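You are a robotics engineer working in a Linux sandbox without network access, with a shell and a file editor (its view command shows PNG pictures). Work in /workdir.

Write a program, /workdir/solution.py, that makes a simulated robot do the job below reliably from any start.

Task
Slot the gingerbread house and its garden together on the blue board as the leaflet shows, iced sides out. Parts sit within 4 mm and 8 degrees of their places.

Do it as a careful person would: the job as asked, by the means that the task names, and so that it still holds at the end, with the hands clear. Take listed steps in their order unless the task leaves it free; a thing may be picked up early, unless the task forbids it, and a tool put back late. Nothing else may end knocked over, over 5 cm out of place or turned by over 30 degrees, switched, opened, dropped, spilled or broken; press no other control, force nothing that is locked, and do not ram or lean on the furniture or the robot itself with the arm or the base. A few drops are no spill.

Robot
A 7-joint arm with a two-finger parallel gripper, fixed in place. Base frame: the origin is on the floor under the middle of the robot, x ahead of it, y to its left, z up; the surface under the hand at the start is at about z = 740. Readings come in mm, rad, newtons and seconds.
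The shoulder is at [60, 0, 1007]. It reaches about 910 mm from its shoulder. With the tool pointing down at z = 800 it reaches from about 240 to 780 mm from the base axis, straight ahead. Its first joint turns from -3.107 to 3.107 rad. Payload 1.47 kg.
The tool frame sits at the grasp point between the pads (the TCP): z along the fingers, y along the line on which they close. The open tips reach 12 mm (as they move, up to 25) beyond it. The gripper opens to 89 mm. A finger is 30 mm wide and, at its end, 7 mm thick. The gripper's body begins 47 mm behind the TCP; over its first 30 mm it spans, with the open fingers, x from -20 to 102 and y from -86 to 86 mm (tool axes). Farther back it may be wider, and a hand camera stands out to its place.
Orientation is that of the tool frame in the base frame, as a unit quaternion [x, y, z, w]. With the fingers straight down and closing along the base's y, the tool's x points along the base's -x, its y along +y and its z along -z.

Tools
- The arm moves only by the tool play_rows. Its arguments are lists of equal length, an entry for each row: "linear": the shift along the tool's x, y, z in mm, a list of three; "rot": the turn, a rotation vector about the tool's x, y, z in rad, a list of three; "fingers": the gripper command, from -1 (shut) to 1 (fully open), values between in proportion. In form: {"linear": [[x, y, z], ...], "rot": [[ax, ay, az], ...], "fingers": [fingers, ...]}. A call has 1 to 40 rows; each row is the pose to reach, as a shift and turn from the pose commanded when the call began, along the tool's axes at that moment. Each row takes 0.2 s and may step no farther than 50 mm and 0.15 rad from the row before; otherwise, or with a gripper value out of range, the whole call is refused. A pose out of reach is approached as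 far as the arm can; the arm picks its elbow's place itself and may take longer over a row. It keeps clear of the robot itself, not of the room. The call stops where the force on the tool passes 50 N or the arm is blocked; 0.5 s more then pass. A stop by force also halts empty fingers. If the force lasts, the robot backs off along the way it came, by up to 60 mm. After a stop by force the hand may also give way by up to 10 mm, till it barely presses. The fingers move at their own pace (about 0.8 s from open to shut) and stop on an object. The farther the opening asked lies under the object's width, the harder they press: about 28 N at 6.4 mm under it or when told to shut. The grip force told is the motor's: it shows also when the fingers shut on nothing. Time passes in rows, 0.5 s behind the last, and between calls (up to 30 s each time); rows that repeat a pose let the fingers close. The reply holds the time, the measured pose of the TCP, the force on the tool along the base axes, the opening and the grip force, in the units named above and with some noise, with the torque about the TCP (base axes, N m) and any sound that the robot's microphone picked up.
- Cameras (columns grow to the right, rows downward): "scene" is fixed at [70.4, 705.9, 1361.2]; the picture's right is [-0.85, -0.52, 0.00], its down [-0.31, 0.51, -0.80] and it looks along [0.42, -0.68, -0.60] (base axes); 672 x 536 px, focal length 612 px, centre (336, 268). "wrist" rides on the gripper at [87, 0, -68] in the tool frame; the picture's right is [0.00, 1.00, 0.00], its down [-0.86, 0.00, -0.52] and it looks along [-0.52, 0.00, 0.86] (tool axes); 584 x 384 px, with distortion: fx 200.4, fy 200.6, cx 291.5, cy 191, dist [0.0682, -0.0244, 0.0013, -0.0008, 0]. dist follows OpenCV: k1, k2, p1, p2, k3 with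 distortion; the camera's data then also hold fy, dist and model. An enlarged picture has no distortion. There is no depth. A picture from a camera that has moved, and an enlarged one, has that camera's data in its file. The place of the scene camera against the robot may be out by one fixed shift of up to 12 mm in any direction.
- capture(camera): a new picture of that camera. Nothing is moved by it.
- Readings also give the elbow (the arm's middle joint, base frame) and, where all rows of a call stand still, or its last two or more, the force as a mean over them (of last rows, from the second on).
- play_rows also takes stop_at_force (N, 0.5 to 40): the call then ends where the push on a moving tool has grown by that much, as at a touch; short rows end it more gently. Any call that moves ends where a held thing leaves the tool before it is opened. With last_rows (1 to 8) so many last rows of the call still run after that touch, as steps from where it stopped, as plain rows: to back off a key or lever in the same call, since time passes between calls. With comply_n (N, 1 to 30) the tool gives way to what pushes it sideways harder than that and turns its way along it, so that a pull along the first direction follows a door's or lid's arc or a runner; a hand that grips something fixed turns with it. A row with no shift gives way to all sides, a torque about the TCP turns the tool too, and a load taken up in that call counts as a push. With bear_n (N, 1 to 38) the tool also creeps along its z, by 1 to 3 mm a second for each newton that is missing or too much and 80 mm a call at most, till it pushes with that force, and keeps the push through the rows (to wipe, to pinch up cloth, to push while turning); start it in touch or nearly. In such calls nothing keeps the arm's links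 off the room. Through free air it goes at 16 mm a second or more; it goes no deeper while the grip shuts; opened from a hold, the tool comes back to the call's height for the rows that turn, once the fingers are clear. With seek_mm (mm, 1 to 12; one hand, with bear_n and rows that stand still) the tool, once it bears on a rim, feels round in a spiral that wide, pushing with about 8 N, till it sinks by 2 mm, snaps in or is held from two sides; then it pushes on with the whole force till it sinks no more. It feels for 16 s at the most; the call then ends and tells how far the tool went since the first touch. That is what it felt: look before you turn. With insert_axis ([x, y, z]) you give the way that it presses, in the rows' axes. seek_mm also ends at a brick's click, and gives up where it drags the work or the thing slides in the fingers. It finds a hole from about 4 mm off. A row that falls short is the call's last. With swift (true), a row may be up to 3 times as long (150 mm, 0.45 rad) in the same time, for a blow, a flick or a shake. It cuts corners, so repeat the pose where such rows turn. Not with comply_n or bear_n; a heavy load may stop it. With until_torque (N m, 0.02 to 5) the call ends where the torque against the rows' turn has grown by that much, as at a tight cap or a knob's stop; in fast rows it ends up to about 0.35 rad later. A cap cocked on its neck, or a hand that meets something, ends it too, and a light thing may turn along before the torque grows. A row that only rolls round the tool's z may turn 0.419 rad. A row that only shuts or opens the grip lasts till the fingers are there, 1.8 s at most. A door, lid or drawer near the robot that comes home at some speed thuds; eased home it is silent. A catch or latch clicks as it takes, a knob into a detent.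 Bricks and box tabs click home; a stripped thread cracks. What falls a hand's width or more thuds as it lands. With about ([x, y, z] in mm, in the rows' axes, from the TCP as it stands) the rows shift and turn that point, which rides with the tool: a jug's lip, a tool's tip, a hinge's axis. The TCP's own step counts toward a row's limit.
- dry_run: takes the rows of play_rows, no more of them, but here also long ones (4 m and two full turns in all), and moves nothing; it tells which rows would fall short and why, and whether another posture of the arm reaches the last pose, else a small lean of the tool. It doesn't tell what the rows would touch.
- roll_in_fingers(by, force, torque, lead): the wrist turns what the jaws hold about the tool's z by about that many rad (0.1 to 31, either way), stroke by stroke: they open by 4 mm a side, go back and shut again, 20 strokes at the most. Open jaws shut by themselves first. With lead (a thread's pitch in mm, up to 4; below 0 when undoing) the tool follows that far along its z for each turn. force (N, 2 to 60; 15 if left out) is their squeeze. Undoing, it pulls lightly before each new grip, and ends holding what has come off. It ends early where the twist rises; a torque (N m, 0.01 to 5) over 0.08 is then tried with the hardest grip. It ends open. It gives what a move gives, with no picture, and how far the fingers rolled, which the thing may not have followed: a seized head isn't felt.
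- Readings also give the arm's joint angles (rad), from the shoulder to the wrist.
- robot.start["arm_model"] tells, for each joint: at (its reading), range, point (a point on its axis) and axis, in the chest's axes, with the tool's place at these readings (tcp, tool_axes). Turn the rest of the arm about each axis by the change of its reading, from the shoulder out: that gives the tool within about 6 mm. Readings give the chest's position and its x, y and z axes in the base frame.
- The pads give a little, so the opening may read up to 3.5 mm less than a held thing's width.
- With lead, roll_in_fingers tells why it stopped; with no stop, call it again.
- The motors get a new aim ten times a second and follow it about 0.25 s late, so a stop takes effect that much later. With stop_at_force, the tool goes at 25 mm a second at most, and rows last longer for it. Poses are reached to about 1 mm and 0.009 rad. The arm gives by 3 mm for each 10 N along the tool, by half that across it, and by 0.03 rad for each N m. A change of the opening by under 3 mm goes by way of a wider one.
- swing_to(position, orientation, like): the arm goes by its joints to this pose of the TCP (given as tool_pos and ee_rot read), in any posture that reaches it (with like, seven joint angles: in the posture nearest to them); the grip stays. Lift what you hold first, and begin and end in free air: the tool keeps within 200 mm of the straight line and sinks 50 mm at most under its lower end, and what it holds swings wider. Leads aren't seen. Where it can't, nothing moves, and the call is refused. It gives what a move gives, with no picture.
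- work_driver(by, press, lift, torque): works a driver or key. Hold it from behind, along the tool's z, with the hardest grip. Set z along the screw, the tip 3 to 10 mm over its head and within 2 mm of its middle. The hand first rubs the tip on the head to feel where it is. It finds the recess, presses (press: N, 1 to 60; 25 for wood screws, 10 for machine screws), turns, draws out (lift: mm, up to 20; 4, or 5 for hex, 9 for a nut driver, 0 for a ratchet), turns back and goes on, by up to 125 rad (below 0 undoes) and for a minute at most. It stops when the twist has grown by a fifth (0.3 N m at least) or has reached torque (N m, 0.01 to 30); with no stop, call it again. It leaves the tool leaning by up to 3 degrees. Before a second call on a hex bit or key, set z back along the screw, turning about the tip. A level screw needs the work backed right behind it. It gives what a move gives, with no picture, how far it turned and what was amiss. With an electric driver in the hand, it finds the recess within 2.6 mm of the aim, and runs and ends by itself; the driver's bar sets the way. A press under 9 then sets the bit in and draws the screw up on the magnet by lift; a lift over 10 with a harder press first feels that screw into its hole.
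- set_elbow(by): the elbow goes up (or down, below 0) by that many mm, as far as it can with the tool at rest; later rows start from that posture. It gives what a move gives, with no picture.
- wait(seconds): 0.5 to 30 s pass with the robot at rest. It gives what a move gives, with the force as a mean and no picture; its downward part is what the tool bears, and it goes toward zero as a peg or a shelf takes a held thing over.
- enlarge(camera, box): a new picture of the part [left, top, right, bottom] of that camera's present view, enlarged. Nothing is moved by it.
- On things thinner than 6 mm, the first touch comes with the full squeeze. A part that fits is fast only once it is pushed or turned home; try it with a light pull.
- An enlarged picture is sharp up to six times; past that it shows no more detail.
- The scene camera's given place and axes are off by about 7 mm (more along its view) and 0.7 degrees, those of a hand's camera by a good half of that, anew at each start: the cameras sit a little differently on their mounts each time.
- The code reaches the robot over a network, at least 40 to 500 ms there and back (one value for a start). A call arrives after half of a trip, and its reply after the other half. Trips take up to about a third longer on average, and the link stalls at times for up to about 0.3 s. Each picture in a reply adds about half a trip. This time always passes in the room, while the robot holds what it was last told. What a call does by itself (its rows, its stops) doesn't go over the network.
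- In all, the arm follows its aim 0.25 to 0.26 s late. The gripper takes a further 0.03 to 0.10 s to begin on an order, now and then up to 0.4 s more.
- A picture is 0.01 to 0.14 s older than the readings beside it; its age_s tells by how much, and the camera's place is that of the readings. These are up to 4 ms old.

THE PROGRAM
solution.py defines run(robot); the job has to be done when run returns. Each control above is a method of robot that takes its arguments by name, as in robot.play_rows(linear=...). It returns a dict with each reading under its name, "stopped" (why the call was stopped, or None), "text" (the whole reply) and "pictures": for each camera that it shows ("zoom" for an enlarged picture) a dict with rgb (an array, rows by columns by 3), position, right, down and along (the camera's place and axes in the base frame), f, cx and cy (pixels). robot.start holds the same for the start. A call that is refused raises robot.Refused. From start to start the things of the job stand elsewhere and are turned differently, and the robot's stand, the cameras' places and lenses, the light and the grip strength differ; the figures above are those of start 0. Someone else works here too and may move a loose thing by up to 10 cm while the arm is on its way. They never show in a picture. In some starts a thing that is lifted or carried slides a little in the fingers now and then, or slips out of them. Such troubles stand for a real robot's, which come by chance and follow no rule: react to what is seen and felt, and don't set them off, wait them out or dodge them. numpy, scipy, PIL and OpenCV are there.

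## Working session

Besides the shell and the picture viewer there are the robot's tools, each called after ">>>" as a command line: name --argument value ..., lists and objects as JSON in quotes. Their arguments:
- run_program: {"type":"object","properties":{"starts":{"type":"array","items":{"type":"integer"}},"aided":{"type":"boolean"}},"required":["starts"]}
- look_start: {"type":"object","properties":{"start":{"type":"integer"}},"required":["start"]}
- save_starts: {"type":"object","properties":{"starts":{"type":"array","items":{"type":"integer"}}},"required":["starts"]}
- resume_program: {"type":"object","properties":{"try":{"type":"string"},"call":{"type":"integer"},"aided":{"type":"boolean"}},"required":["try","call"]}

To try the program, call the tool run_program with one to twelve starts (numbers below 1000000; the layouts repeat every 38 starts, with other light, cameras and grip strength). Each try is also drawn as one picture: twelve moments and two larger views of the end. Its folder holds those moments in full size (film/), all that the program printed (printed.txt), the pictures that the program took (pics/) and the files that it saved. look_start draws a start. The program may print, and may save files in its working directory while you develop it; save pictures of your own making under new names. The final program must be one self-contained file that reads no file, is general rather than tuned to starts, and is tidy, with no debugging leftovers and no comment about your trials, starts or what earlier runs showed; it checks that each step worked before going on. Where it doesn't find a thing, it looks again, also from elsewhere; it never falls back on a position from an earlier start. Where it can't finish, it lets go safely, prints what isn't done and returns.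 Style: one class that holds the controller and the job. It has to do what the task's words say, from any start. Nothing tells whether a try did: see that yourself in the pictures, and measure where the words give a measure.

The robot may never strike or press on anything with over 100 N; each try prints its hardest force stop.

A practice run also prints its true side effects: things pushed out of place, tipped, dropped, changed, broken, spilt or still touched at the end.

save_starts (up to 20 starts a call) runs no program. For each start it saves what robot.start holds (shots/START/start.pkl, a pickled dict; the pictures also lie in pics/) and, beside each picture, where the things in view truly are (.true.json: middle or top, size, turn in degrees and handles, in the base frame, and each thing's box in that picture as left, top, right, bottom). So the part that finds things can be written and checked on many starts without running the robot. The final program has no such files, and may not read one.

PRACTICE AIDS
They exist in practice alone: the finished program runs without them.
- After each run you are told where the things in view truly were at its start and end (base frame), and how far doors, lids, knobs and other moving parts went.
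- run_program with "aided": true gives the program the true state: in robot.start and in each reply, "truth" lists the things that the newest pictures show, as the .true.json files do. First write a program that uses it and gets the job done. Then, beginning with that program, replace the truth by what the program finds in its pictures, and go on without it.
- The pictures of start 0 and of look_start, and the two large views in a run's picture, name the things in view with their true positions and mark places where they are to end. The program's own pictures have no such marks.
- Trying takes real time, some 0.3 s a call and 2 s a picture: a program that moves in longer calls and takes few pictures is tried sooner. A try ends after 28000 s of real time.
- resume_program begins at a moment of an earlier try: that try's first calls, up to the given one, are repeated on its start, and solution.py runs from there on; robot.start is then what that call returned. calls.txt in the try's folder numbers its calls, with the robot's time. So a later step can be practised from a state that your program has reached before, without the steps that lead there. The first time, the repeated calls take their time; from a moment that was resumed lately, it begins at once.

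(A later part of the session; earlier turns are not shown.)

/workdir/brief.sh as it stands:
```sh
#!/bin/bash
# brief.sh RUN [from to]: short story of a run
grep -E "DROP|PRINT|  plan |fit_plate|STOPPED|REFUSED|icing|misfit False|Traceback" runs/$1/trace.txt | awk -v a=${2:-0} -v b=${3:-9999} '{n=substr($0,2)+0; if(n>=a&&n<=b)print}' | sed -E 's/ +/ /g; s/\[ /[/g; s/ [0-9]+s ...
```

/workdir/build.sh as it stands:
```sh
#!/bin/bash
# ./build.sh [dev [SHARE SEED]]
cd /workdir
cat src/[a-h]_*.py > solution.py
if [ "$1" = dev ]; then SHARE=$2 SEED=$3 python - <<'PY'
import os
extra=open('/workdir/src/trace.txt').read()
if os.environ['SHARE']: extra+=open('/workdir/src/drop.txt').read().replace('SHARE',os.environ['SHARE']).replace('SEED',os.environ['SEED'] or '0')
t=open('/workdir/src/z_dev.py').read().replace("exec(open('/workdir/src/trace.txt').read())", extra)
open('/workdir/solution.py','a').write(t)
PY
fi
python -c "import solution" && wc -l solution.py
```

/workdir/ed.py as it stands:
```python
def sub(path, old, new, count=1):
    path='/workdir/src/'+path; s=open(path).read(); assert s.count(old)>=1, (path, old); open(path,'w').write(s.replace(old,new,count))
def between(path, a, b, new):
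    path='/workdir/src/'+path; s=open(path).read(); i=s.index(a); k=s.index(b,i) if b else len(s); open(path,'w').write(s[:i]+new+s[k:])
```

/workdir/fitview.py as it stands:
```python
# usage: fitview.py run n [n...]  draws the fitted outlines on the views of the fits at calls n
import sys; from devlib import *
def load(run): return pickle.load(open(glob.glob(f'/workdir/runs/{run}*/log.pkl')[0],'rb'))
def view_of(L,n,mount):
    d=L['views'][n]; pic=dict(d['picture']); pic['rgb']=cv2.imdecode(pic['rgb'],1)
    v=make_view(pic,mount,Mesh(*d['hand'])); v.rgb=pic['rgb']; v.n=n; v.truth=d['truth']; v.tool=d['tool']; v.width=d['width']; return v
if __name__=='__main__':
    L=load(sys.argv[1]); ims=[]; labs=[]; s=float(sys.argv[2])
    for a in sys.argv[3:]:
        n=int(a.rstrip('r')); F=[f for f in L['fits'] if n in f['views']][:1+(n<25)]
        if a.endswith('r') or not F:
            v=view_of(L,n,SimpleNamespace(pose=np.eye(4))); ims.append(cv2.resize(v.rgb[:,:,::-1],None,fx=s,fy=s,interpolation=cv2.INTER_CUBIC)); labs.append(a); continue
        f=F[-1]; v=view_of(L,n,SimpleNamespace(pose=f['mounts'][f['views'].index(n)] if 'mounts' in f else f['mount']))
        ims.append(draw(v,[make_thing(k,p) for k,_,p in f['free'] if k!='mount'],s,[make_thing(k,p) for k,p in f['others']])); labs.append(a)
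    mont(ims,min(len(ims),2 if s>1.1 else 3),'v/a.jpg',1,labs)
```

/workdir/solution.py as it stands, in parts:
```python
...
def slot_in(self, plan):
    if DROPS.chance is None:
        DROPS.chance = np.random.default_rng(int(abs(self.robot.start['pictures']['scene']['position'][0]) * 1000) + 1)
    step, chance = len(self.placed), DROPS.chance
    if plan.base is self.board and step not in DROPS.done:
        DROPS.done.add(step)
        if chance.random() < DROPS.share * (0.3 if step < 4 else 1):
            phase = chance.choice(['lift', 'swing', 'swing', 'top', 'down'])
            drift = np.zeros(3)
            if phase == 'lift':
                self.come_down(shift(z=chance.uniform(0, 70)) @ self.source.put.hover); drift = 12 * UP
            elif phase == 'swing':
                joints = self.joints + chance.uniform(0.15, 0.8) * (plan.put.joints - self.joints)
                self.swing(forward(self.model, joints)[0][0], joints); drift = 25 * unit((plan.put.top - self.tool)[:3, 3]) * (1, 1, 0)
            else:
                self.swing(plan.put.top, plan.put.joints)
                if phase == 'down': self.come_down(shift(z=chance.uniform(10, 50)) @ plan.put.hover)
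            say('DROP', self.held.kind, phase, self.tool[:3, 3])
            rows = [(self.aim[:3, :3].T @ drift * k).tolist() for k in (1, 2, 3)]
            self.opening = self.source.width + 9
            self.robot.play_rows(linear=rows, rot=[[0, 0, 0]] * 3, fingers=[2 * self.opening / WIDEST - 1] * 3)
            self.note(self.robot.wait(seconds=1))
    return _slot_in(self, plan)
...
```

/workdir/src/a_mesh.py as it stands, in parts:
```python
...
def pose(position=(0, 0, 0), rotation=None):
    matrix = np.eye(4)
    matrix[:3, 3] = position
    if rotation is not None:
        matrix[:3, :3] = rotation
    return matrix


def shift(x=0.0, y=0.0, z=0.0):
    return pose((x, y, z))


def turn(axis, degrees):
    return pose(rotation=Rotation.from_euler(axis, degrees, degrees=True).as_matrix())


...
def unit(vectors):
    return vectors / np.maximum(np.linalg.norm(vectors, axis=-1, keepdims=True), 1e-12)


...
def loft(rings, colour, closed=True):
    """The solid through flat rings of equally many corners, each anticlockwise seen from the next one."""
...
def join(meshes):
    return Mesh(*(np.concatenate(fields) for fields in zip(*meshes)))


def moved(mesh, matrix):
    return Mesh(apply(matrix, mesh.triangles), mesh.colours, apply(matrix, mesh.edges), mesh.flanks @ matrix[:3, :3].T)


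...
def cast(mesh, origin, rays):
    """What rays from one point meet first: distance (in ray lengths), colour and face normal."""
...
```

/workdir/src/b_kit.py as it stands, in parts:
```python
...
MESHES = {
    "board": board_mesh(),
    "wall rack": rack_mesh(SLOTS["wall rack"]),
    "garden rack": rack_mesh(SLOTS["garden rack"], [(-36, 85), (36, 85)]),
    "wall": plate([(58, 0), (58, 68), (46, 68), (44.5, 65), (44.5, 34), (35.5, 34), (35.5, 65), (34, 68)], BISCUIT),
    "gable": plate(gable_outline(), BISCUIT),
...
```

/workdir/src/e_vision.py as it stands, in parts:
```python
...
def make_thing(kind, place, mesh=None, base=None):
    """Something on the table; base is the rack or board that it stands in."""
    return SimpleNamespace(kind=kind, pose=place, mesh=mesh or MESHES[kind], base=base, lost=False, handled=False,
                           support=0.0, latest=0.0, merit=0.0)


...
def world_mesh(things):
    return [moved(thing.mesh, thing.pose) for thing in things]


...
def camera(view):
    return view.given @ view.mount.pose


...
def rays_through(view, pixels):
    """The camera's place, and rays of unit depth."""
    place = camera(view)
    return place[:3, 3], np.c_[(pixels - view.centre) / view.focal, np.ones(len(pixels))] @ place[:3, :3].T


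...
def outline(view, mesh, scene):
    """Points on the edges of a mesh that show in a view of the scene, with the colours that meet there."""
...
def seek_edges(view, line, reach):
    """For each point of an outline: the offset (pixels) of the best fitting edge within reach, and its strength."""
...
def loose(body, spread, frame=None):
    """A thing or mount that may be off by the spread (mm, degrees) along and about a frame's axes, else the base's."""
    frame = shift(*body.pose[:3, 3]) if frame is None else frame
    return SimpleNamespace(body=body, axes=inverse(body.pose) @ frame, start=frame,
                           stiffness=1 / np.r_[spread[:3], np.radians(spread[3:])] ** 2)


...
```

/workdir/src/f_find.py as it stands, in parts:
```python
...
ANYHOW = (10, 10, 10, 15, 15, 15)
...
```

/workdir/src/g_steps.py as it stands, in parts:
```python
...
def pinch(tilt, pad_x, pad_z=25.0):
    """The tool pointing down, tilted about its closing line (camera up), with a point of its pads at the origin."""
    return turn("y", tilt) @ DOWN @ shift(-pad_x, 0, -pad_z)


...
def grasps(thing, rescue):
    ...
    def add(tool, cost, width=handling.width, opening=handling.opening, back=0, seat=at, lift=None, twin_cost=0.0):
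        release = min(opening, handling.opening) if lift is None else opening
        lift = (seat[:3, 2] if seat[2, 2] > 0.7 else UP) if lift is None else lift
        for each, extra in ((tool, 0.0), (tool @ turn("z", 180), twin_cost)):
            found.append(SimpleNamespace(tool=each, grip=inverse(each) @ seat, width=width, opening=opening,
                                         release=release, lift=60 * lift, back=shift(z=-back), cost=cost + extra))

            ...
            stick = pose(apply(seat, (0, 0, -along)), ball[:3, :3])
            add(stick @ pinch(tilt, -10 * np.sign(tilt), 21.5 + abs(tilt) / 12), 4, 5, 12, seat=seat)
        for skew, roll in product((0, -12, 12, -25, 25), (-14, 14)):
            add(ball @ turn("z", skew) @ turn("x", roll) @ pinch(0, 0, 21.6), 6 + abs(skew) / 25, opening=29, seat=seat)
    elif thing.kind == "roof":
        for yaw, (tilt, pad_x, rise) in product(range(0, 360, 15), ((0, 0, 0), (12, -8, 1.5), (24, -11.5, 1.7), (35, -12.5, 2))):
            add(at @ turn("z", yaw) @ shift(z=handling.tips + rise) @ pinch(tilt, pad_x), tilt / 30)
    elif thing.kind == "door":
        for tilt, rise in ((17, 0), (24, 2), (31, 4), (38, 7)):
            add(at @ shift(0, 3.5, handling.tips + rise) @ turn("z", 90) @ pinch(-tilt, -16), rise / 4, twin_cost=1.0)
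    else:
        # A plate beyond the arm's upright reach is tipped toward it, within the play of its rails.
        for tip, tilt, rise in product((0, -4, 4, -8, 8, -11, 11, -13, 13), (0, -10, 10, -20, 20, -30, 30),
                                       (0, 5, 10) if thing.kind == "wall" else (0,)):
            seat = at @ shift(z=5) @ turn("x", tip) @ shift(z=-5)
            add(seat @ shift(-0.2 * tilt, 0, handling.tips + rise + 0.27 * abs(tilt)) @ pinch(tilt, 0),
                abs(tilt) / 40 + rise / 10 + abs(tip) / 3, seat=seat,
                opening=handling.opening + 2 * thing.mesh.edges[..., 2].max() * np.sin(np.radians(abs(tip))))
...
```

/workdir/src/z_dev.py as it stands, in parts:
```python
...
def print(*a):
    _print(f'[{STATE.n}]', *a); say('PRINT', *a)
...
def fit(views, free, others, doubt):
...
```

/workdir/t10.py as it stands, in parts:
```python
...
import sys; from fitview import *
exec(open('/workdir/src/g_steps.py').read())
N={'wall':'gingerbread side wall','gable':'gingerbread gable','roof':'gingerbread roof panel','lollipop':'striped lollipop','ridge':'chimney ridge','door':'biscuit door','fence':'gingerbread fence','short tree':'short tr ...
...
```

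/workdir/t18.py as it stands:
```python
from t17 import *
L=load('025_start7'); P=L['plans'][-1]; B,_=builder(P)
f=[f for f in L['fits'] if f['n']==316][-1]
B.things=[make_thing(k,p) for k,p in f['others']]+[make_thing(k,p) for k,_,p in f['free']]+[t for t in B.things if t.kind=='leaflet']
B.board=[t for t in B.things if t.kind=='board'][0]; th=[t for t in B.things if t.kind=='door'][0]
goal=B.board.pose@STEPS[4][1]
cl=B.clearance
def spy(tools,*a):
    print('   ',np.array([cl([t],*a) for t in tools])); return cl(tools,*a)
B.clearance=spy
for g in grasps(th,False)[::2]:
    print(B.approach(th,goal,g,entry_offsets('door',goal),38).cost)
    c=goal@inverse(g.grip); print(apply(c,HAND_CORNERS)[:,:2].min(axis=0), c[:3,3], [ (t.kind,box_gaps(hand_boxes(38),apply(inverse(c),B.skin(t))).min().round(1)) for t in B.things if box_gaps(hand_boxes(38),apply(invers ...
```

```bash
cd /workdir; python - <<'E'
from ed import *
G='g_steps.py'
sub(G,'''        for tilt, rise in ((17, 0), (24, 2), (31, 4), (38, 7)):
            add(at @ shift(0, 3.5, handling.tips + rise) @ turn("z", 90) @ pinch(-tilt, -16), rise / 4, twin_cost=1.0)''',
'''        for (tilt, rise), short in product(((17, 0), (24, 2), (31, 4), (38, 7)), (0, 1.2)):
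            add(at @ shift(0, 3.5 - short, handling.tips + rise) @ turn("z", 90) @ pinch(-tilt, -16),
                rise / 4 + 2 * short, twin_cost=1.0)''')
E
python t18.py | grep -v "^\[" ; ./build.sh dev 1.0 1
```

```text
    [ 1.1  1.4  1.2  3.   6.6  9.4 11.8 11.8]
inf
    [ 2.   2.   2.3  3.4  7.  10.  11.8 11.9]
inf
    [ 4.7  4.9  2.6  4.6  5.4  8.  11.8 11.8]
inf
    [ 5.7  5.9  5.5  5.7  8.9 10.8 11.9 11.9]
    [13.9 20.8 23.8 30.  30.  30.  30. ]
    [ 6.3  6.3 20.9 30.  30.  30. ]
2.482273043424088
    [ 2.4  2.7  4.5  7.7  3.5  9.4 11.9 11.9]
inf
    [ 2.6  3.1  5.1  8.2  6.1 11.8 11.9 13. ]
inf
    [2.  2.  2.  2.  2.6 2.7 3.6 4.9]
inf
    [2.  2.  2.  2.  2.6 3.1 3.5 4.2]
inf
1932 solution.py
```

>>> run_program --starts '[7,9,10,11]' --aided true

```text
start 7: the program ran to its end; ended at 509 s after 213 calls; force stops 0; side effects: none; picture: runs/026_start7/film.png
truly, at the start (base frame, mm): house board middle [513.0, -26.0, 754.0], turned -4.0 degrees; gingerbread side wall middle [472.0, 209.0, 784.0], turned -103.0 degrees; gingerbread gable middle [587.0, 184.0, 800.0], turned -103.0 degrees; gingerbread roof panel middle [461.0, 450.0, 753.0], turned 6.0 degrees; striped lollipop middle [388.0, -246.0, 748.0], turned -171.0 degrees; gingerbread side wall middle [528.0, 197.0, 784.0], turned -103.0 degrees; gingerbread gable middle [646.0, 170.0, 800.0], turned -103.0 degrees; gingerbread roof panel middle [520.0, -440.0, 753.0], turned 83.0 degrees; striped lollipop middle [686.0, -244.0, 748.0], turned -96.0 degrees; chimney ridge middle [508.0, -248.0, 784.0], turned -87.0 degrees; biscuit door middle [448.0, -198.0, 775.0], turned -87.0 degrees; gingerbread fence middle [452.0, -281.0, 770.0], turned -87.0 degrees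; short tree half middle [566.0, -205.0, 780.0], turned -87.0 degrees; tall tree half middle [570.0, -285.0, 792.0], turned -87.0 degrees; biscuit rack middle [560.0, 189.0, 751.0], turned -103.0 degrees
truly, at the end (base frame, mm): house board middle [513.0, -26.0, 754.0], turned -4.0 degrees; gingerbread side wall middle [444.0, 1.0, 786.0], turned -94.0 degrees; gingerbread gable middle [481.0, -41.0, 802.0], turned -4.0 degrees; gingerbread roof panel middle [461.0, 450.0, 753.0], turned 6.0 degrees; striped lollipop middle [388.0, -246.0, 748.0], turned -171.0 degrees; gingerbread side wall middle [524.0, -5.0, 786.0], turned 86.0 degrees; gingerbread gable middle [487.0, 38.0, 802.0], turned 176.0 degrees; gingerbread roof panel middle [520.0, -440.0, 753.0], turned 83.0 degrees; striped lollipop middle [686.0, -244.0, 748.0], turned -96.0 degrees; chimney ridge middle [508.0, -248.0, 784.0], turned -87.0 degrees; biscuit door middle [500.0, -87.0, 781.0], turned -16.0 degrees; gingerbread fence middle [452.0, -281.0, 770.0], turned -87.0 degrees; short tree half middle [566.0, -205.0, 780.0], turned -87.0 degrees; tall tree half middle [570.0, -285.0, 792.0], turned -87.0 degrees; biscuit rack middle [541.0, -246.0, 753.0], turned -87.0 degrees
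[146] Part 5: the door slipped out of the fingers
[177] Part 5: no door can be reached
[183] Part 5: no door can be reached
[189] Part 5: no door can be reached
[195] Part 5: no door can be reached
[201] Part 5: no door can be reached
[207] Part 5: no door can be reached
[213] Part 5: no door can be reached
[213] Not in place: door, ridge, roof, roof, short tree, tall tree, lollipop, lollipop, fence

start 9: the program ran to its end; ended at 2166 s after 1167 calls; force stops 0; side effects: gh roof0 on the floor; picture: runs/026_start9/film.png
truly, at the start (base frame, mm): house board middle [376.0, -54.0, 754.0], turned 4.0 degrees; gingerbread side wall middle [427.0, 167.0, 784.0], turned -92.0 degrees; gingerbread gable middle [544.0, 162.0, 800.0], turned -92.0 degrees; gingerbread roof panel middle [436.0, 433.0, 753.0], turned 124.0 degrees; striped lollipop middle [548.0, -80.0, 748.0], turned -51.0 degrees; gingerbread side wall middle [484.0, 165.0, 784.0], turned -92.0 degrees; gingerbread gable middle [605.0, 160.0, 800.0], turned -92.0 degrees; gingerbread roof panel middle [455.0, -542.0, 753.0], turned -91.0 degrees; striped lollipop middle [717.0, -327.0, 748.0], turned 139.0 degrees; chimney ridge middle [526.0, -319.0, 784.0], turned -100.0 degrees; biscuit door middle [479.0, -257.0, 775.0], turned -100.0 degrees; gingerbread fence middle [465.0, -339.0, 770.0], turned -100.0 degrees; short tree half middle [592.0, -290.0, 780.0], turned -100.0 degrees; tall tree half middle [579.0, -369.0, 792.0], turned -100.0 degrees; biscuit rack middle [517.0, 163.0, 751.0], turned -92.0 degrees
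truly, at the end (base frame, mm): house board middle [376.0, -54.0, 754.0], turned 4.0 degrees; gingerbread side wall middle [305.0, -37.0, 786.0], turned -86.0 degrees; gingerbread gable middle [348.0, -73.0, 802.0], turned 4.0 degrees; gingerbread roof panel middle [300.0, -56.0, 13.0], turned -121.0 degrees; striped lollipop middle [548.0, -80.0, 748.0], turned -51.0 degrees; gingerbread side wall middle [385.0, -31.0, 786.0], turned 94.0 degrees; gingerbread gable middle [342.0, 6.0, 802.0], turned -176.0 degrees; gingerbread roof panel middle [455.0, -542.0, 753.0], turned -91.0 degrees; striped lollipop middle [717.0, -327.0, 748.0], turned 139.0 degrees; chimney ridge middle [345.0, -33.0, 866.0], turned 94.0 degrees; gingerbread fence middle [466.0, -339.0, 770.0], turned -100.0 degrees; biscuit rack middle [518.0, 163.0, 751.0], turned -93.0 degrees
[65] Part 2: the wall slipped out of the fingers
[138] Part 4: the gable slipped out of the fingers
[208] Part 5: the door slipped out of the fingers
[258] Part 6: the ridge slipped out of the fingers
[307] Part 7: the roof slipped out of the fingers
[445] Part 7: the roof can't be found
[562] Part 7: the roof can't be found
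[691] Part 7: the roof can't be found
[815] Part 7: the roof can't be found
[951] Part 7: the roof can't be found
[1044] Part 7: the roof can't be found
[1161] Part 7: the roof can't be found
[1161] Not in place: roof, roof, short tree, tall tree, lollipop, lollipop, fence

start 10: the program ran to its end; ended at 851 s after 415 calls; force stops 0; side effects: none; picture: runs/026_start10/film.png
truly, at the start (base frame, mm): house board middle [510.0, -60.0, 754.0], turned -23.0 degrees; gingerbread side wall middle [613.0, 212.0, 784.0], turned -92.0 degrees; gingerbread gable middle [730.0, 207.0, 800.0], turned -92.0 degrees; gingerbread roof panel middle [528.0, 416.0, 753.0], turned -58.0 degrees; striped lollipop middle [701.0, -92.0, 748.0], turned 175.0 degrees; gingerbread side wall middle [670.0, 210.0, 784.0], turned -92.0 degrees; gingerbread gable middle [791.0, 204.0, 800.0], turned -92.0 degrees; gingerbread roof panel middle [620.0, -551.0, 753.0], turned -140.0 degrees; striped lollipop middle [733.0, -263.0, 752.0], turned -155.0 degrees; chimney ridge middle [598.0, -312.0, 784.0], turned -103.0 degrees; biscuit door middle [555.0, -247.0, 775.0], turned -103.0 degrees; gingerbread fence middle [536.0, -328.0, 770.0], turned -103.0 degrees; short tree half middle [666.0, -287.0, 780.0], turned -103.0 degrees; tall tree half middle [647.0, -364.0, 792.0], turned -103.0 degrees; biscuit rack middle [703.0, 208.0, 751.0], turned -92.0 degrees; biscuit rack middle [630.0, -319.0, 753.0], turned -103.0 degrees
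truly, at the end (base frame, mm): house board middle [510.0, -60.0, 754.0], turned -23.0 degrees; gingerbread side wall middle [455.0, -12.0, 786.0], turned -113.0 degrees; gingerbread gable middle [476.0, -65.0, 802.0], turned -23.0 degrees; gingerbread roof panel middle [450.0, -9.0, 840.0], turned 157.0 degrees; striped lollipop middle [701.0, -92.0, 748.0], turned 175.0 degrees; gingerbread side wall middle [528.0, -43.0, 786.0], turned 67.0 degrees; gingerbread gable middle [508.0, 9.0, 802.0], turned 157.0 degrees; gingerbread roof panel middle [363.0, 30.0, 753.0], turned 151.0 degrees; striped lollipop middle [733.0, -263.0, 752.0], turned -155.0 degrees; chimney ridge middle [492.0, -28.0, 866.0], turned 66.0 degrees; gingerbread fence middle [536.0, -328.0, 770.0], turned -103.0 degrees; short tree half middle [666.0, -287.0, 780.0], turned -103.0 degrees; tall tree half middle [648.0, -364.0, 792.0], turned -103.0 degrees; biscuit rack middle [702.0, 208.0, 751.0], turned -93.0 degrees
[66] Part 2: the wall slipped out of the fingers
[138] Part 4: the gable slipped out of the fingers
[208] Part 5: the door slipped out of the fingers
[279] Part 6: the ridge slipped out of the fingers
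[305] Part 7: the roof slipped out of the fingers
[373] Part 8: no roof can be reached
[379] Part 8: no roof can be reached
[385] Part 8: no roof can be reached
[391] Part 8: no roof can be reached
[397] Part 8: no roof can be reached
[403] Part 8: no roof can be reached
[409] Part 8: no roof can be reached
[415] Part 8: no roof can be reached
[415] Not in place: roof, short tree, tall tree, lollipop, lollipop, fence

start 11: the program ran to its end; ended at 1947 s after 1241 calls; force stops 0; side effects: none; picture: runs/026_start11/film.png
truly, at the start (base frame, mm): house board middle [441.0, -4.0, 754.0], turned -21.0 degrees; gingerbread side wall middle [504.0, 224.0, 784.0], turned -85.0 degrees; gingerbread gable middle [620.0, 235.0, 800.0], turned -85.0 degrees; gingerbread roof panel middle [527.0, 420.0, 753.0], turned -91.0 degrees; striped lollipop middle [653.0, -107.0, 748.0], turned -60.0 degrees; gingerbread side wall middle [561.0, 229.0, 784.0], turned -85.0 degrees; gingerbread gable middle [681.0, 240.0, 800.0], turned -85.0 degrees; gingerbread roof panel middle [530.0, -381.0, 753.0], turned -90.0 degrees; striped lollipop middle [575.0, -467.0, 748.0], turned -112.0 degrees; chimney ridge middle [562.0, -235.0, 784.0], turned -94.0 degrees; biscuit door middle [509.0, -179.0, 775.0], turned -94.0 degrees; gingerbread fence middle [503.0, -261.0, 770.0], turned -94.0 degrees; short tree half middle [624.0, -199.0, 780.0], turned -94.0 degrees; tall tree half middle [619.0, -279.0, 792.0], turned -94.0 degrees; biscuit rack middle [595.0, -237.0, 753.0], turned -94.0 degrees
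truly, at the end (base frame, mm): house board middle [441.0, -4.0, 754.0], turned -21.0 degrees; gingerbread side wall middle [384.0, 42.0, 786.0], turned -111.0 degrees; gingerbread gable middle [406.0, -9.0, 802.0], turned -21.0 degrees; gingerbread roof panel middle [527.0, 420.0, 753.0], turned -91.0 degrees; striped lollipop middle [653.0, -107.0, 748.0], turned -60.0 degrees; gingerbread side wall middle [458.0, 13.0, 786.0], turned 69.0 degrees; gingerbread gable middle [436.0, 64.0, 802.0], turned 159.0 degrees; gingerbread roof panel middle [530.0, -381.0, 753.0], turned -90.0 degrees; striped lollipop middle [575.0, -467.0, 748.0], turned -112.0 degrees; chimney ridge middle [560.0, -236.0, 784.0], turned -94.0 degrees; biscuit door middle [507.0, -178.0, 775.0], turned 83.0 degrees; gingerbread fence middle [502.0, -261.0, 770.0], turned -94.0 degrees; short tree half middle [623.0, -199.0, 780.0], turned -94.0 degrees; tall tree half middle [618.0, -279.0, 792.0], turned -93.0 degrees; biscuit rack middle [593.0, -237.0, 753.0], turned -94.0 degrees
[92] Part 3: the gable slipped out of the fingers
[166] Part 5: the door slipped out of the fingers
[267] Part 5: the door wouldn't go in
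[297] Putting it back: the garden rack isn't where it was
[443] Part 5: no door can be reached
[539] Part 5: the door wouldn't go in
[577] Putting it back: the door wouldn't go in
[726] Part 5: no door can be reached
[834] Part 5: the door wouldn't go in
[1038] Part 5: the door wouldn't go in
[1076] Putting it back: the door wouldn't go in
[1210] Part 5: the door wouldn't go in
[1224] Putting it back: the garden rack isn't where it was
[1237] Not in place: door, ridge, roof, roof, short tree, tall tree, lollipop, lollipop, fence
```

```bash
cd /workdir; sed -i "s/int(abs(self.robot.start\['pictures'\]\['scene'\]\['position'\]\[0\]) \* 1000)/int(self.robot.start['pictures']['scene']['rgb'].sum())/" src/drop.txt; ./brief.sh 026_start7 140 180 | grep -v icing; echo; ./brief.sh 026_start10 200 380| grep -v icing; echo; ./brief.sh 026_start11 160 445| grep -v icing | head -40
```

```text
[144] DROP door swing [472.7 -109.1 956.2]
[146] PRINT Part 5: the door slipped out of the fingers
[171] fit_plate [498. -82. 810.98] sup 0.95 merit 89 truth-fit [-0.3 -0.3 -0.1]
[177] plan None
[177] PRINT Part 5: no door can be reached

[206] DROP door down [461.7 -97. 842.8]
[208] PRINT Part 5: the door slipped out of the fingers
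[234] fit_plate [474. -82. 798.44] sup 0.96 merit 74 truth-fit [0.4 -0. -0.4]
[240] plan 5.9 to board w 30 open 38 back 0.0 at [-0. -21. 37.] lean 25 24
[267] plan 0.0 to board w 7 open 21 back 0.0 at [-0. -0. 52.] lean 0 0
[277] DROP ridge down [491.9 -27.2 944.2]
[279] PRINT Part 6: the ridge slipped out of the fingers
[293] plan 3.0 to board w 21 open 33 back 0.0 at [0. -0. 40.] lean 24 30
[303] DROP roof down [420.7 3.4 918.8]
[305] PRINT Part 7: the roof slipped out of the fingers
[331] fit_plate [366. 50. 768.44] sup 0.94 merit 445 truth-fit [0.3 -0.4 -0.4]
[337] plan None
[343] plan 1.4 to board w 21 open 33 back 0.0 at [3. 0. 38.] lean 12 23
[373] plan None
[373] PRINT Part 8: no roof can be reached
[379] plan None
[379] PRINT Part 8: no roof can be reached

[162] REFUSED swing_to it found no way there; nothing moved {'position': [385.72038096745194, -162.3112354321318, 803.5843871076045], 'like': [-1.8506
[163] REFUSED swing_to it found no way there; nothing moved {'position': [374.61297189262393, -119.7344394504483, 860.165386214959], 'like': [-0.92139
[164] DROP door swing [374.5 -119.6 860.5]
[166] PRINT Part 5: the door slipped out of the fingers
[193] fit_plate [348. -100. 756.5] sup 0.78 merit 159 truth-fit [-0.7 -0.1 -0.3]
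[199] plan 17.9 to garden rack w 30 open 34 back -14.0 at [0. 28. 30.] lean 30 60
[222] plan 4.4 to wall rack w 30 open 38 back 0.0 at [0. -19. 38.] lean 17 17
[239] STOPPED: touch; the commanded pose now lies on the row's line, as far along as the tool got | [661.6, 238.3, 799.0] [-0.2, 0.3, -0.6] 30.5
[247] STOPPED: touch; the commanded pose now lies on the row's line, as far along as the tool got | [658.0, 238.0, 796.9] [-0.9, -0.3, 1.6] 30.1
[255] STOPPED: touch; the commanded pose now lies on the row's line, as far along as the tool got | [657.4, 238.3, 795.5] [-0.7, -0.1, 0.7] 30.1
[263] STOPPED: touch; the commanded pose now lies on the row's line, as far along as the tool got | [657.5, 237.5, 794.8] [0.2, -1.0, 1.2] 30.1
[267] PRINT Part 5: the door wouldn't go in
[278] STOPPED: touch; the commanded pose now lies on the row's line, as far along as the tool got | [531.8, -175.7, 791.6] [-0.4, -0.1, -0.1] 30.1
[286] STOPPED: touch; the commanded pose now lies on the row's line, as far along as the tool got | [532.7, -178.1, 797.5] [0.2, 0.4, 0.5] 30.1
[294] STOPPED: touch; the commanded pose now lies on the row's line, as far along as the tool got | [528.0, -177.3, 794.4] [0.7, 0.3, 0.8] 30.1
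[297] PRINT Putting it back: the garden rack isn't where it was
[301] STOPPED: touch; the commanded pose now lies on the row's line, as far along as the tool got | [529.2, -176.8, 793.5] [0.3, 0.8, -0.5] 30.1
[313] plan 5.4 to wall rack w 30 open 41 back -14.0 at [-0. 19. 38.] lean 27 30
[332] STOPPED: touch; the commanded pose now lies on the row's line, as far along as the tool got | [661.8, 240.1, 798.4] [0.2, -0.4, 0.9] 30.3
[346] plan 5.4 to wall rack w 30 open 41 back -14.0 at [-0. 19. 38.] lean 30 30
[369] plan 5.4 to wall rack w 30 open 41 back -14.0 at [0. 19. 38.] lean 29 30
[386] STOPPED: touch; the commanded pose now lies on the row's line, as far along as the tool got | [658.3, 238.9, 798.7] [0.6, 0.5, -0.2] 30.1
[394] STOPPED: touch; the commanded pose now lies on the row's line, as far along as the tool got | [658.4, 239.4, 797.6] [-0.7, -0.4, -0.1] 30.1
[408] plan 5.4 to wall rack w 30 open 41 back -14.0 at [-0. 19. 38.] lean 29 30
[425] STOPPED: touch; the commanded pose now lies on the row's line, as far along as the tool got | [652.2, 238.8, 799.3] [0.4, 0.5, -0.1] 29.7
[433] STOPPED: touch; the commanded pose now lies on the row's line, as far along as the tool got | [651.5, 238.0, 799.0] [0.5, 0.3, 1.5] 29.7
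[443] PRINT Part 5: no door can be reached
```

```bash
cd /workdir; awk '{n=substr($0,2)+0; if(n>=222&&n<=248)print}' runs/026_start11/trace.txt | grep -E "fit|slide|follow" | grep -v "fit mount" | sed -E 's/ +/ /g' | cut -c1-150; python - <<'E'
from fitview import *
L=load('026_start11'); print([n for n in L['views'] if 222<n<250])
E
python fitview.py 026_start11 1 226 237 238 241 242 245
```

```text
[222 371s] fit garden rack moved [-0.02 0.34 0.08] [-0.02 -0.01 -0.04] sup 0.97/0.97 at [ 596. -238. 751.]
[222 371s] fit door moved [ 1.19 -0.79 -1.26] [-0.51 -0.02 -0.17] sup 0.98/0.98 truth-fit [-1.2 0.8 0.2]
[227 384s] fit door moved [0.25 3.26 0.24] [ 3.25 -0.18 2.54] sup 0.95/0.95 truth-fit [ 0.6 0.5 -0. ]
[228 388s] follow {'stop_at_force': 5} True err [-0.08 0.12 -0.76] F [-0.1, -0.3, -0.6] w 38.0 0.0
[229 389s] follow {} True err [-0.18 -0.08 -0.06] F [0.5, 0.9, -0.7] w 30.5 13.3
[234 396s] slide 0.8 truth-fit [-2.1 -0.4 0.7]
[234 396s] fit wall rack moved [-0.13 -0.41 0.21] [ 0.02 -0. 0.09] sup 0.76/0.78 at [594. 233. 750.]
[234 396s] fit door moved [-0.07 0.56 -0.14] [-0.99 0.17 -0.42] sup 1.00/1.00 truth-fit [-3.1 -0.5 0.9]
[238 400s] slide 0.0 truth-fit [-3.3 -0. 1.2]
[238 400s] fit wall rack moved [ 0.06 -0.44 0.88] [ 0.05 -0. -0.13] sup 0.93/0.92 at [594. 233. 751.]
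[238 400s] fit door moved [0. 0.08 0.06] [ 1.13 0.04 -0.31] sup 0.99/0.99 truth-fit [-2.8 0.1 1.1]
[239 404s] follow {'stop_at_force': 6} False err [ 0.73 -0.12 11.4 ] F [-0.2, 0.3, -0.6] w 30.5 13.3
[242 405s] slide -0.2 truth-fit [-2.9 -0.8 1.2]
[242 405s] fit wall rack moved [-0.14 -0.11 -0.09] [-0.01 -0. -0.02] sup 0.95/1.00 at [594. 233. 751.]
[242 405s] fit door moved [ 0.28 -2.35 0.2 ] [-4.15 -0.42 0.11] sup 0.95/0.95 truth-fit [-2.3 -0.7 1.1]
[246 408s] slide -0.5 truth-fit [-2.8 -0.2 0.1]
[246 408s] fit wall rack moved [ 0.13 -0.01 0.05] [-0. -0. 0.05] sup 0.91/0.92 at [594. 233. 751.]
[246 408s] fit door moved [-0.09 0.44 -0.41] [-2.88 0.17 -0.35] sup 0.94/0.94 truth-fit [-4.5 -0.4 0.7]
[247 412s] follow {'stop_at_force': 6} False err [ 0.13 0.16 11.49] F [-0.9, -0.3, 1.6] w 30.1 13.3
[227, 233, 234, 237, 238, 241, 242, 245, 246, 249]Traceback (most recent call last):
  File "/workdir/fitview.py", line 12, in <module>
    v=view_of(L,n,SimpleNamespace(pose=np.eye(4))); ims.append(cv2.resize(v.rgb[:,:,::-1],None,fx=s,fy=s,interpolation=cv2.INTER_CUBIC)); labs.append(a); continue
  File "/workdir/fitview.py", line 5, in view_of
    d=L['views'][n]; pic=dict(d['picture']); pic['rgb']=cv2.imdecode(pic['rgb'],1)
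      ~~~~~~~~~~^^^
KeyError: 226
```

View /workdir/v/a.jpg

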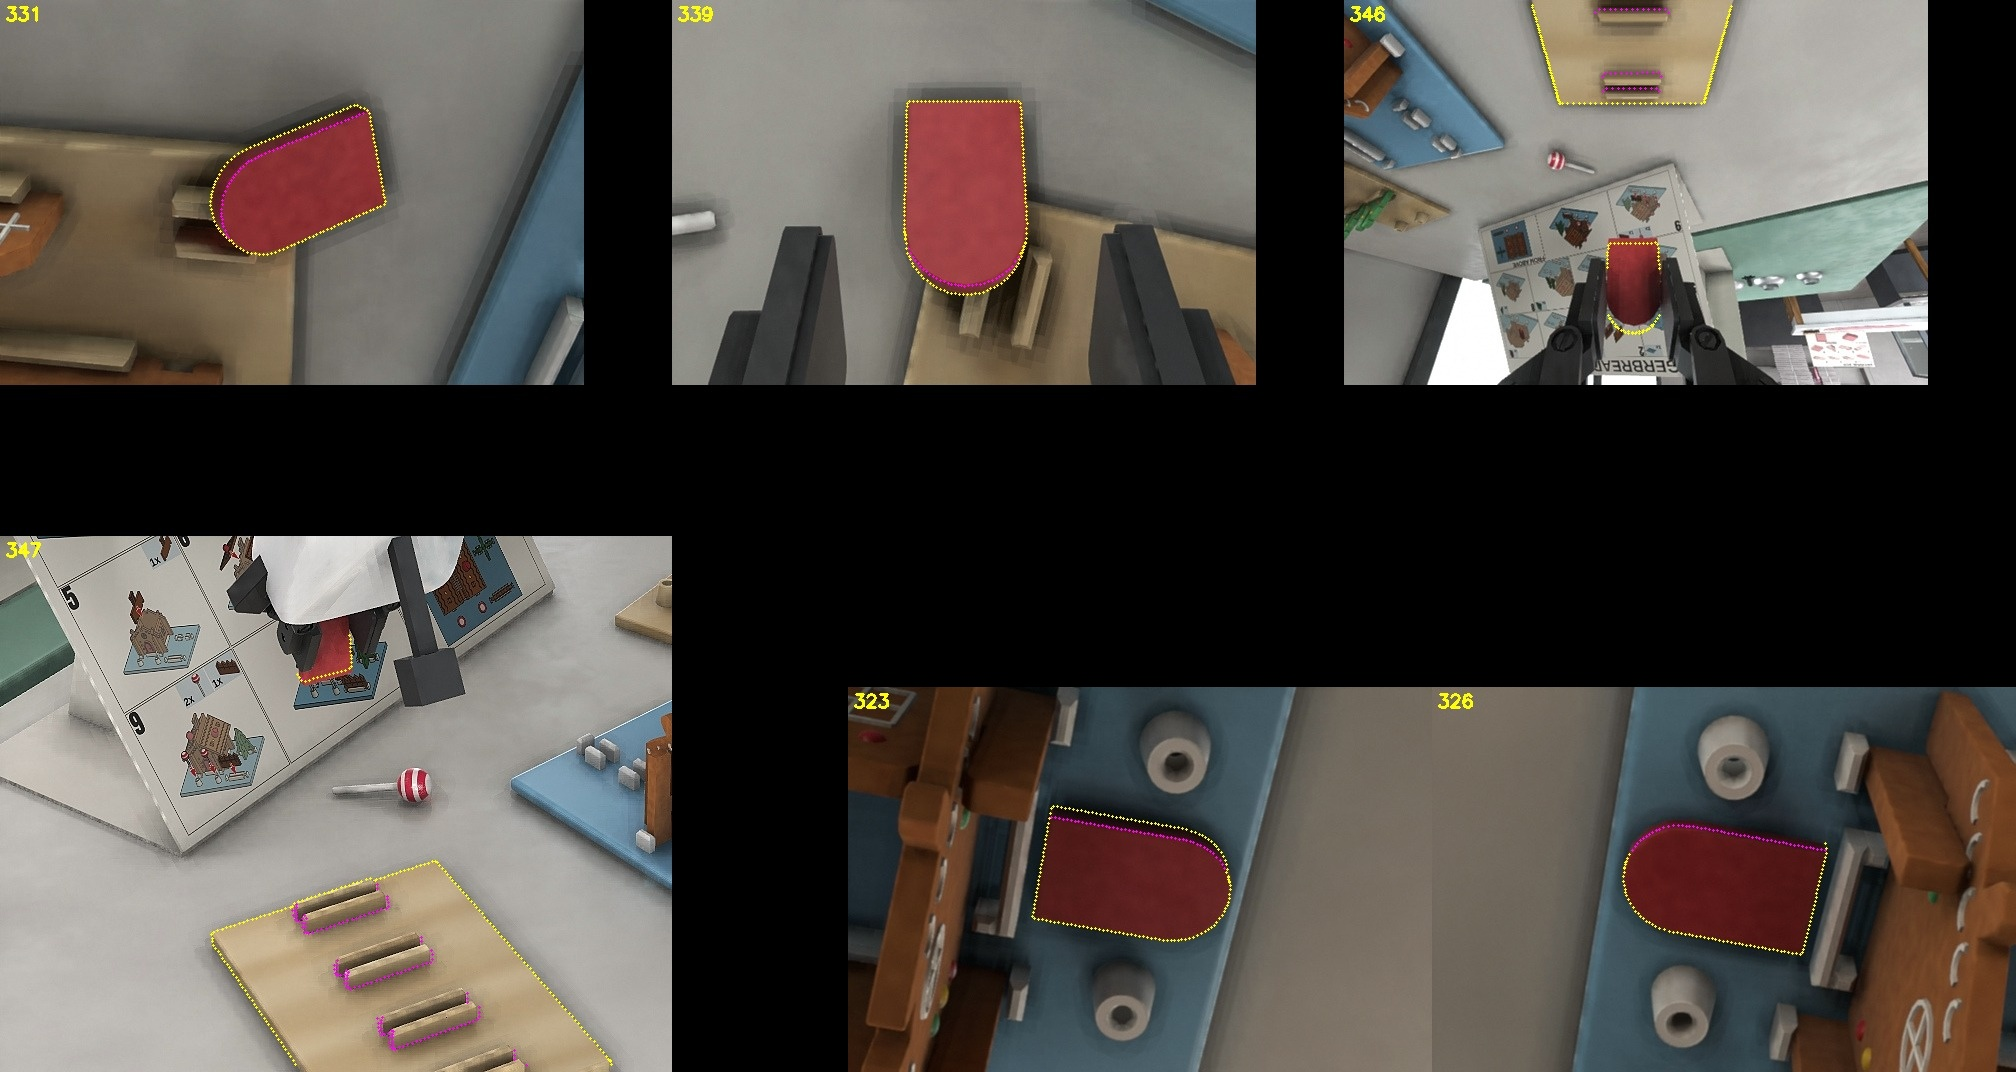

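```bash
cd /workdir; python fitview.py 026_start11 1 227 237 238 241 242 233 && python -c "
import cv2; a=cv2.imread('v/a.jpg'); cv2.imwrite('v/a.jpg',cv2.resize(a,None,fx=.8,fy=.8,interpolation=cv2.INTER_AREA))"; grep -h "fit door" runs/024_start[456]/trace.txt | sed -E 's/ +/ /g' | cut -c1-130
```

```text
[135 242s] fit door moved [-0.34 1.01 -0.96] [0.31 0.19 1.51] sup 1.00/1.00 truth-fit [-0.2 0. -0.1]
[140 248s] fit door moved [0.26 0.94 0.05] [ 0.49 -0.13 -1.33] sup 0.98/0.99 truth-fit [-1. 0.2 -0.2]
[148 273s] fit door moved [0. 0.02 0.04] [-0.42 -0.02 0.01] sup 0.97/0.97 truth-fit [-2. -0.7 -0.5]
[152 278s] fit door moved [ 0.03 -0.33 0.09] [-0.75 -0.03 0. ] sup 0.97/0.97 truth-fit [-1.5 -0.8 -0.6]
[160 291s] fit door moved [-0.44 -0.98 -0.26] [-1.16 0.89 0.82] sup 1.00/1.00 truth-fit [ 0.2 -0.6 -0.3]
[392 707s] fit door moved [-0.14 -0.21 0.24] [ 0.13 0.48 -1.4 ] sup 1.00/1.00 truth-fit [ 0.5 -0.4 -0.4]
[135 230s] fit door moved [ 0.06 1.03 -1.04] [1.14 0.27 3.58] sup 0.97/0.97 truth-fit [-0.4 -0.5 -0.1]
[140 236s] fit door moved [ 0.28 1.08 -0.57] [-0.02 -0.1 -2.66] sup 0.95/0.96 truth-fit [-1.5 -0.3 0.5]
[147 248s] fit door moved [ 0.02 0.44 -0.12] [ 0.86 -0.08 0.03] sup 0.57/0.64 truth-fit [ 1.5 -2. -0.3]
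[151 253s] fit door moved [ 0.05 -0.45 0.1 ] [-0.5 -0.04 -0.01] sup 0.94/0.94 truth-fit [ 0.2 -1.2 0. ]
[159 265s] fit door moved [ 0.93 -0.84 0.49] [-0.29 -1.83 0.94] sup 0.93/0.93 truth-fit [ 0.1 0.4 -0.6]
[414 705s] fit door moved [-0.6 0.63 0.42] [ 0.27 0.74 -2.26] sup 0.75/0.75 truth-fit [ 0.6 0.2 -1.1]
[150 246s] fit door moved [-0.05 1.28 -0.95] [0.33 0.08 1.8 ] sup 1.00/1.00 truth-fit [-1.4 -0.7 0.7]
[155 252s] fit door moved [0.05 0.56 0.16] [ 0.58 -0.05 -0.55] sup 1.00/1.00 truth-fit [-1.7 -0.6 0.5]
[162 263s] fit door moved [ 0.16 0.28 -0.12] [ 0.12 -0.08 -0.09] sup 0.80/0.84 truth-fit [-0.2 -2. -0.5]
[166 267s] fit door moved [-0.02 0.09 -0.05] [0.08 0.01 0. ] sup 0.97/0.97 truth-fit [ 0.3 -2.1 0.3]
[174 280s] fit door moved [ 0.03 -0.45 -1.26] [-1.31 -0.42 0.32] sup 0.98/0.98 truth-fit [ 0.3 -1.2 1.6]
[405 656s] fit door moved [ 1.25 -0.58 0.6 ] [-0.13 0.85 -1.5 ] sup 0.99/0.99 truth-fit [-1.6 -1.4 0.8]
```

View /workdir/v/a.jpg

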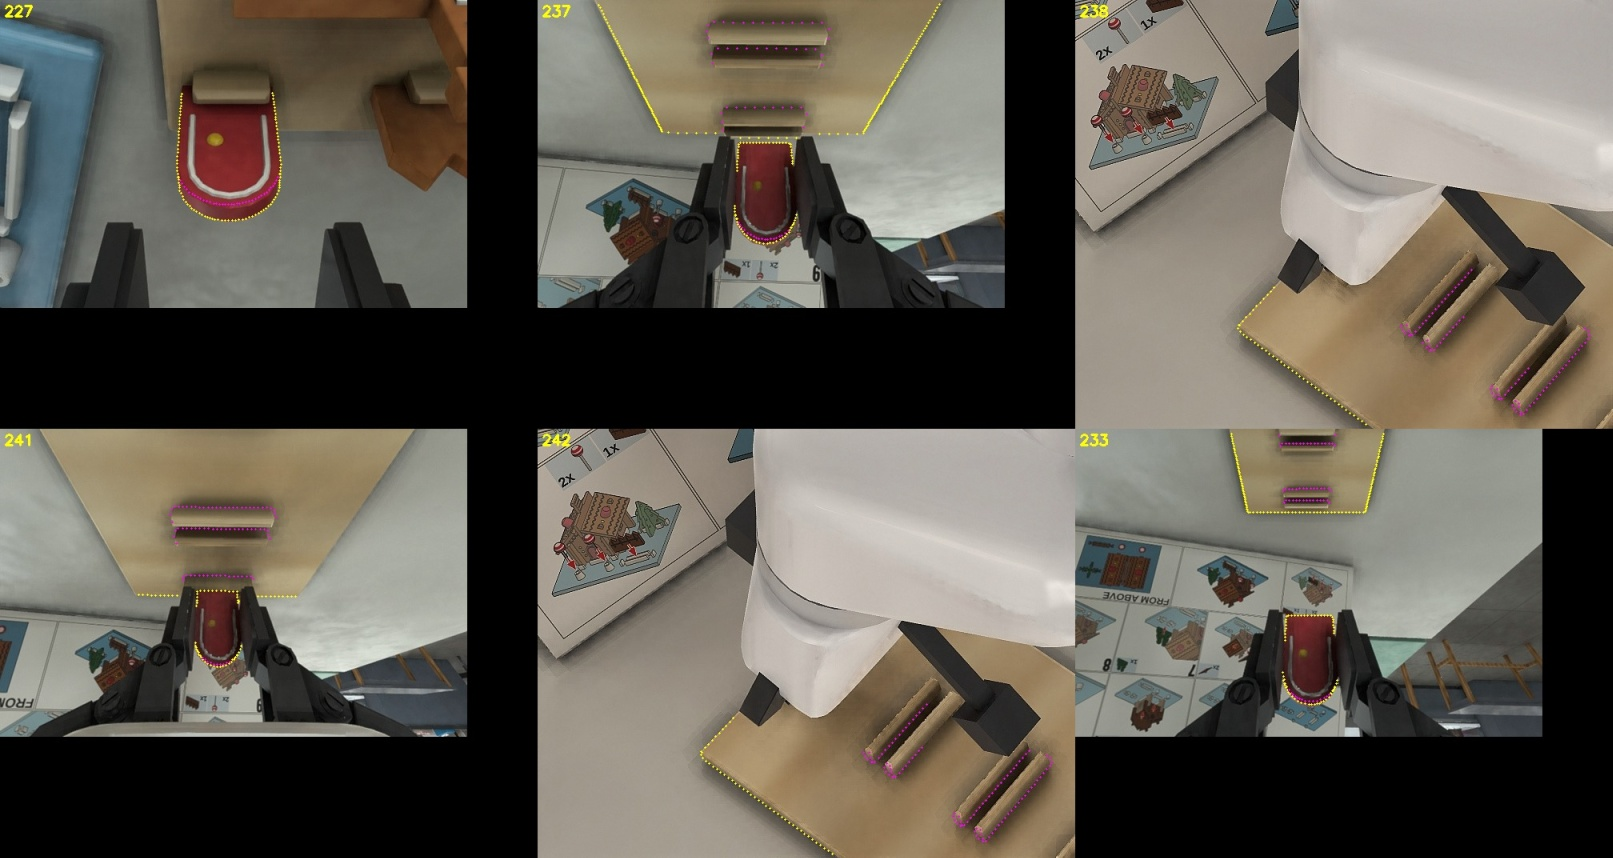

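```bash
cd /workdir; cat > t19.py <<'E'
from fitview import *
def resized(kind,th,inset):
    m=MESHES[kind]; E=m.edges; 
    ring=[e[0] for e in E if abs(e[0,1]-3.5)<1e-6 and abs(e[1,1]+3.5)<1e-6]
    ring=np.array(ring)[:,[0,2]]
    # order round the outline
    nxt={}
    for e in E:
        if e[0,1]>0 and e[1,1]>0: nxt.setdefault(tuple(e[0,[0,2]]),[]).append(tuple(e[1,[0,2]])); nxt.setdefault(tuple(e[1,[0,2]]),[]).append(tuple(e[0,[0,2]]))
    o=[tuple(ring[0])]; o.append(nxt[o[0]][0])
    while len(o)<len(ring): o.append([p for p in nxt[o[-1]] if p!=o[-2]][0])
    o=np.array(o)
    if (o[:,0]*np.roll(o[:,1],-1)-o[:,1]*np.roll(o[:,0],-1)).sum()<0: o=o[::-1]
    n=unit((np.roll(o,-1,0)-o)[:,::-1]*(-1,1)); m=np.roll(n,1,0); o=o+inset*(n+m)/(1+(n*m).sum(1,keepdims=True))
    return loft([[(x,y,z) for x,z in o] for y in (th/2,-th/2)],MESHES[kind].colours[0])
res={}
for run in ('025_start0','025_start2','025_start8','026_start7','026_start10','026_start11'):
    L=load(run); seen={}
    for S in L.get('searches',[]):
        k=S['kind']
        if k=='roof' or seen.get(k,0)>=1: continue
        seen[k]=1; mount=SimpleNamespace(pose=S['mount']); V=[view_of(L,n,mount) for n in S['views']]
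        known=[make_thing(a,p) for a,p in S['known']]
        t=make_thing(k,S['pose']); fit(V,[loose(t,ANYHOW)],known,2)
        if t.support<.7: continue
        # regress the residual offsets (mm, outward) on thickness and inset
        A=[];b=[]
        for v in V:
            sc=join(world_mesh(known+[t])+[v.hand]); l=outline(v,moved(t.mesh,t.pose),sc)
            off,s=seek_edges(v,l,3); ok=l.change.any(axis=1)&(s>.02)
            o,r=rays_through(v,l.pixels+1.5*l.normals); out=np.where(np.isinf(cast(moved(t.mesh,t.pose),o,r)[0]),1,-1)
            N=(l.normals*out[:,None])@camera(v)[:3,:2].T; ny=np.abs(N@t.pose[:3,1])
            A+=list(ny[ok]); b+=list((off*out*l.depth/v.focal)[ok])
        A,b=np.array(A),np.array(b)
        print(run,k,len(b),[ '%.2f'%np.median(b[(A>=lo)&(A<lo+.2)]) if ((A>=lo)&(A<lo+.2)).sum()>10 else '-' for lo in (0,.2,.4,.6,.8)])
E
python t19.py
```

```text
025_start0 wall 835 ['-0.30', '-0.02', '-0.13', '-', '-']
025_start0 gable 963 ['0.22', '-0.15', '-0.15', '-0.08', '-']
025_start0 door 192 ['-0.08', '0.12', '-0.09', '-', '-']
025_start2 wall 737 ['0.06', '-0.10', '-0.30', '-0.13', '-']
025_start2 gable 673 ['-0.16', '-0.32', '-0.38', '-', '-']
025_start2 door 415 ['-0.10', '-0.16', '-0.19', '-0.18', '0.01']
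025_start8 wall 591 ['-0.06', '-0.38', '-0.50', '-', '-0.30']
025_start8 gable 863 ['-0.17', '0.12', '-0.25', '-0.18', '-']
025_start8 door 363 ['-0.22', '-0.09', '-0.02', '-0.32', '-0.19']
026_start7 door 271 ['-0.14', '-', '0.02', '-0.31', '-0.24']
026_start10 gable 616 ['-0.07', '0.00', '-0.33', '-0.28', '-0.32']Traceback (most recent call last):
  File "/workdir/t19.py", line 30, in <module>
    off,s=seek_edges(v,l,3); ok=l.change.any(axis=1)&(s>.02)
          ~~~~~~~~~~^^^^^^^
  File "<string>", line 576, in seek_edges
cv2.error: OpenCV(4.12.0) /io/opencv/modules/imgproc/src/imgwarp.cpp:1703: error: (-215:Assertion failed) !_map1.empty() in function 'remap'
```

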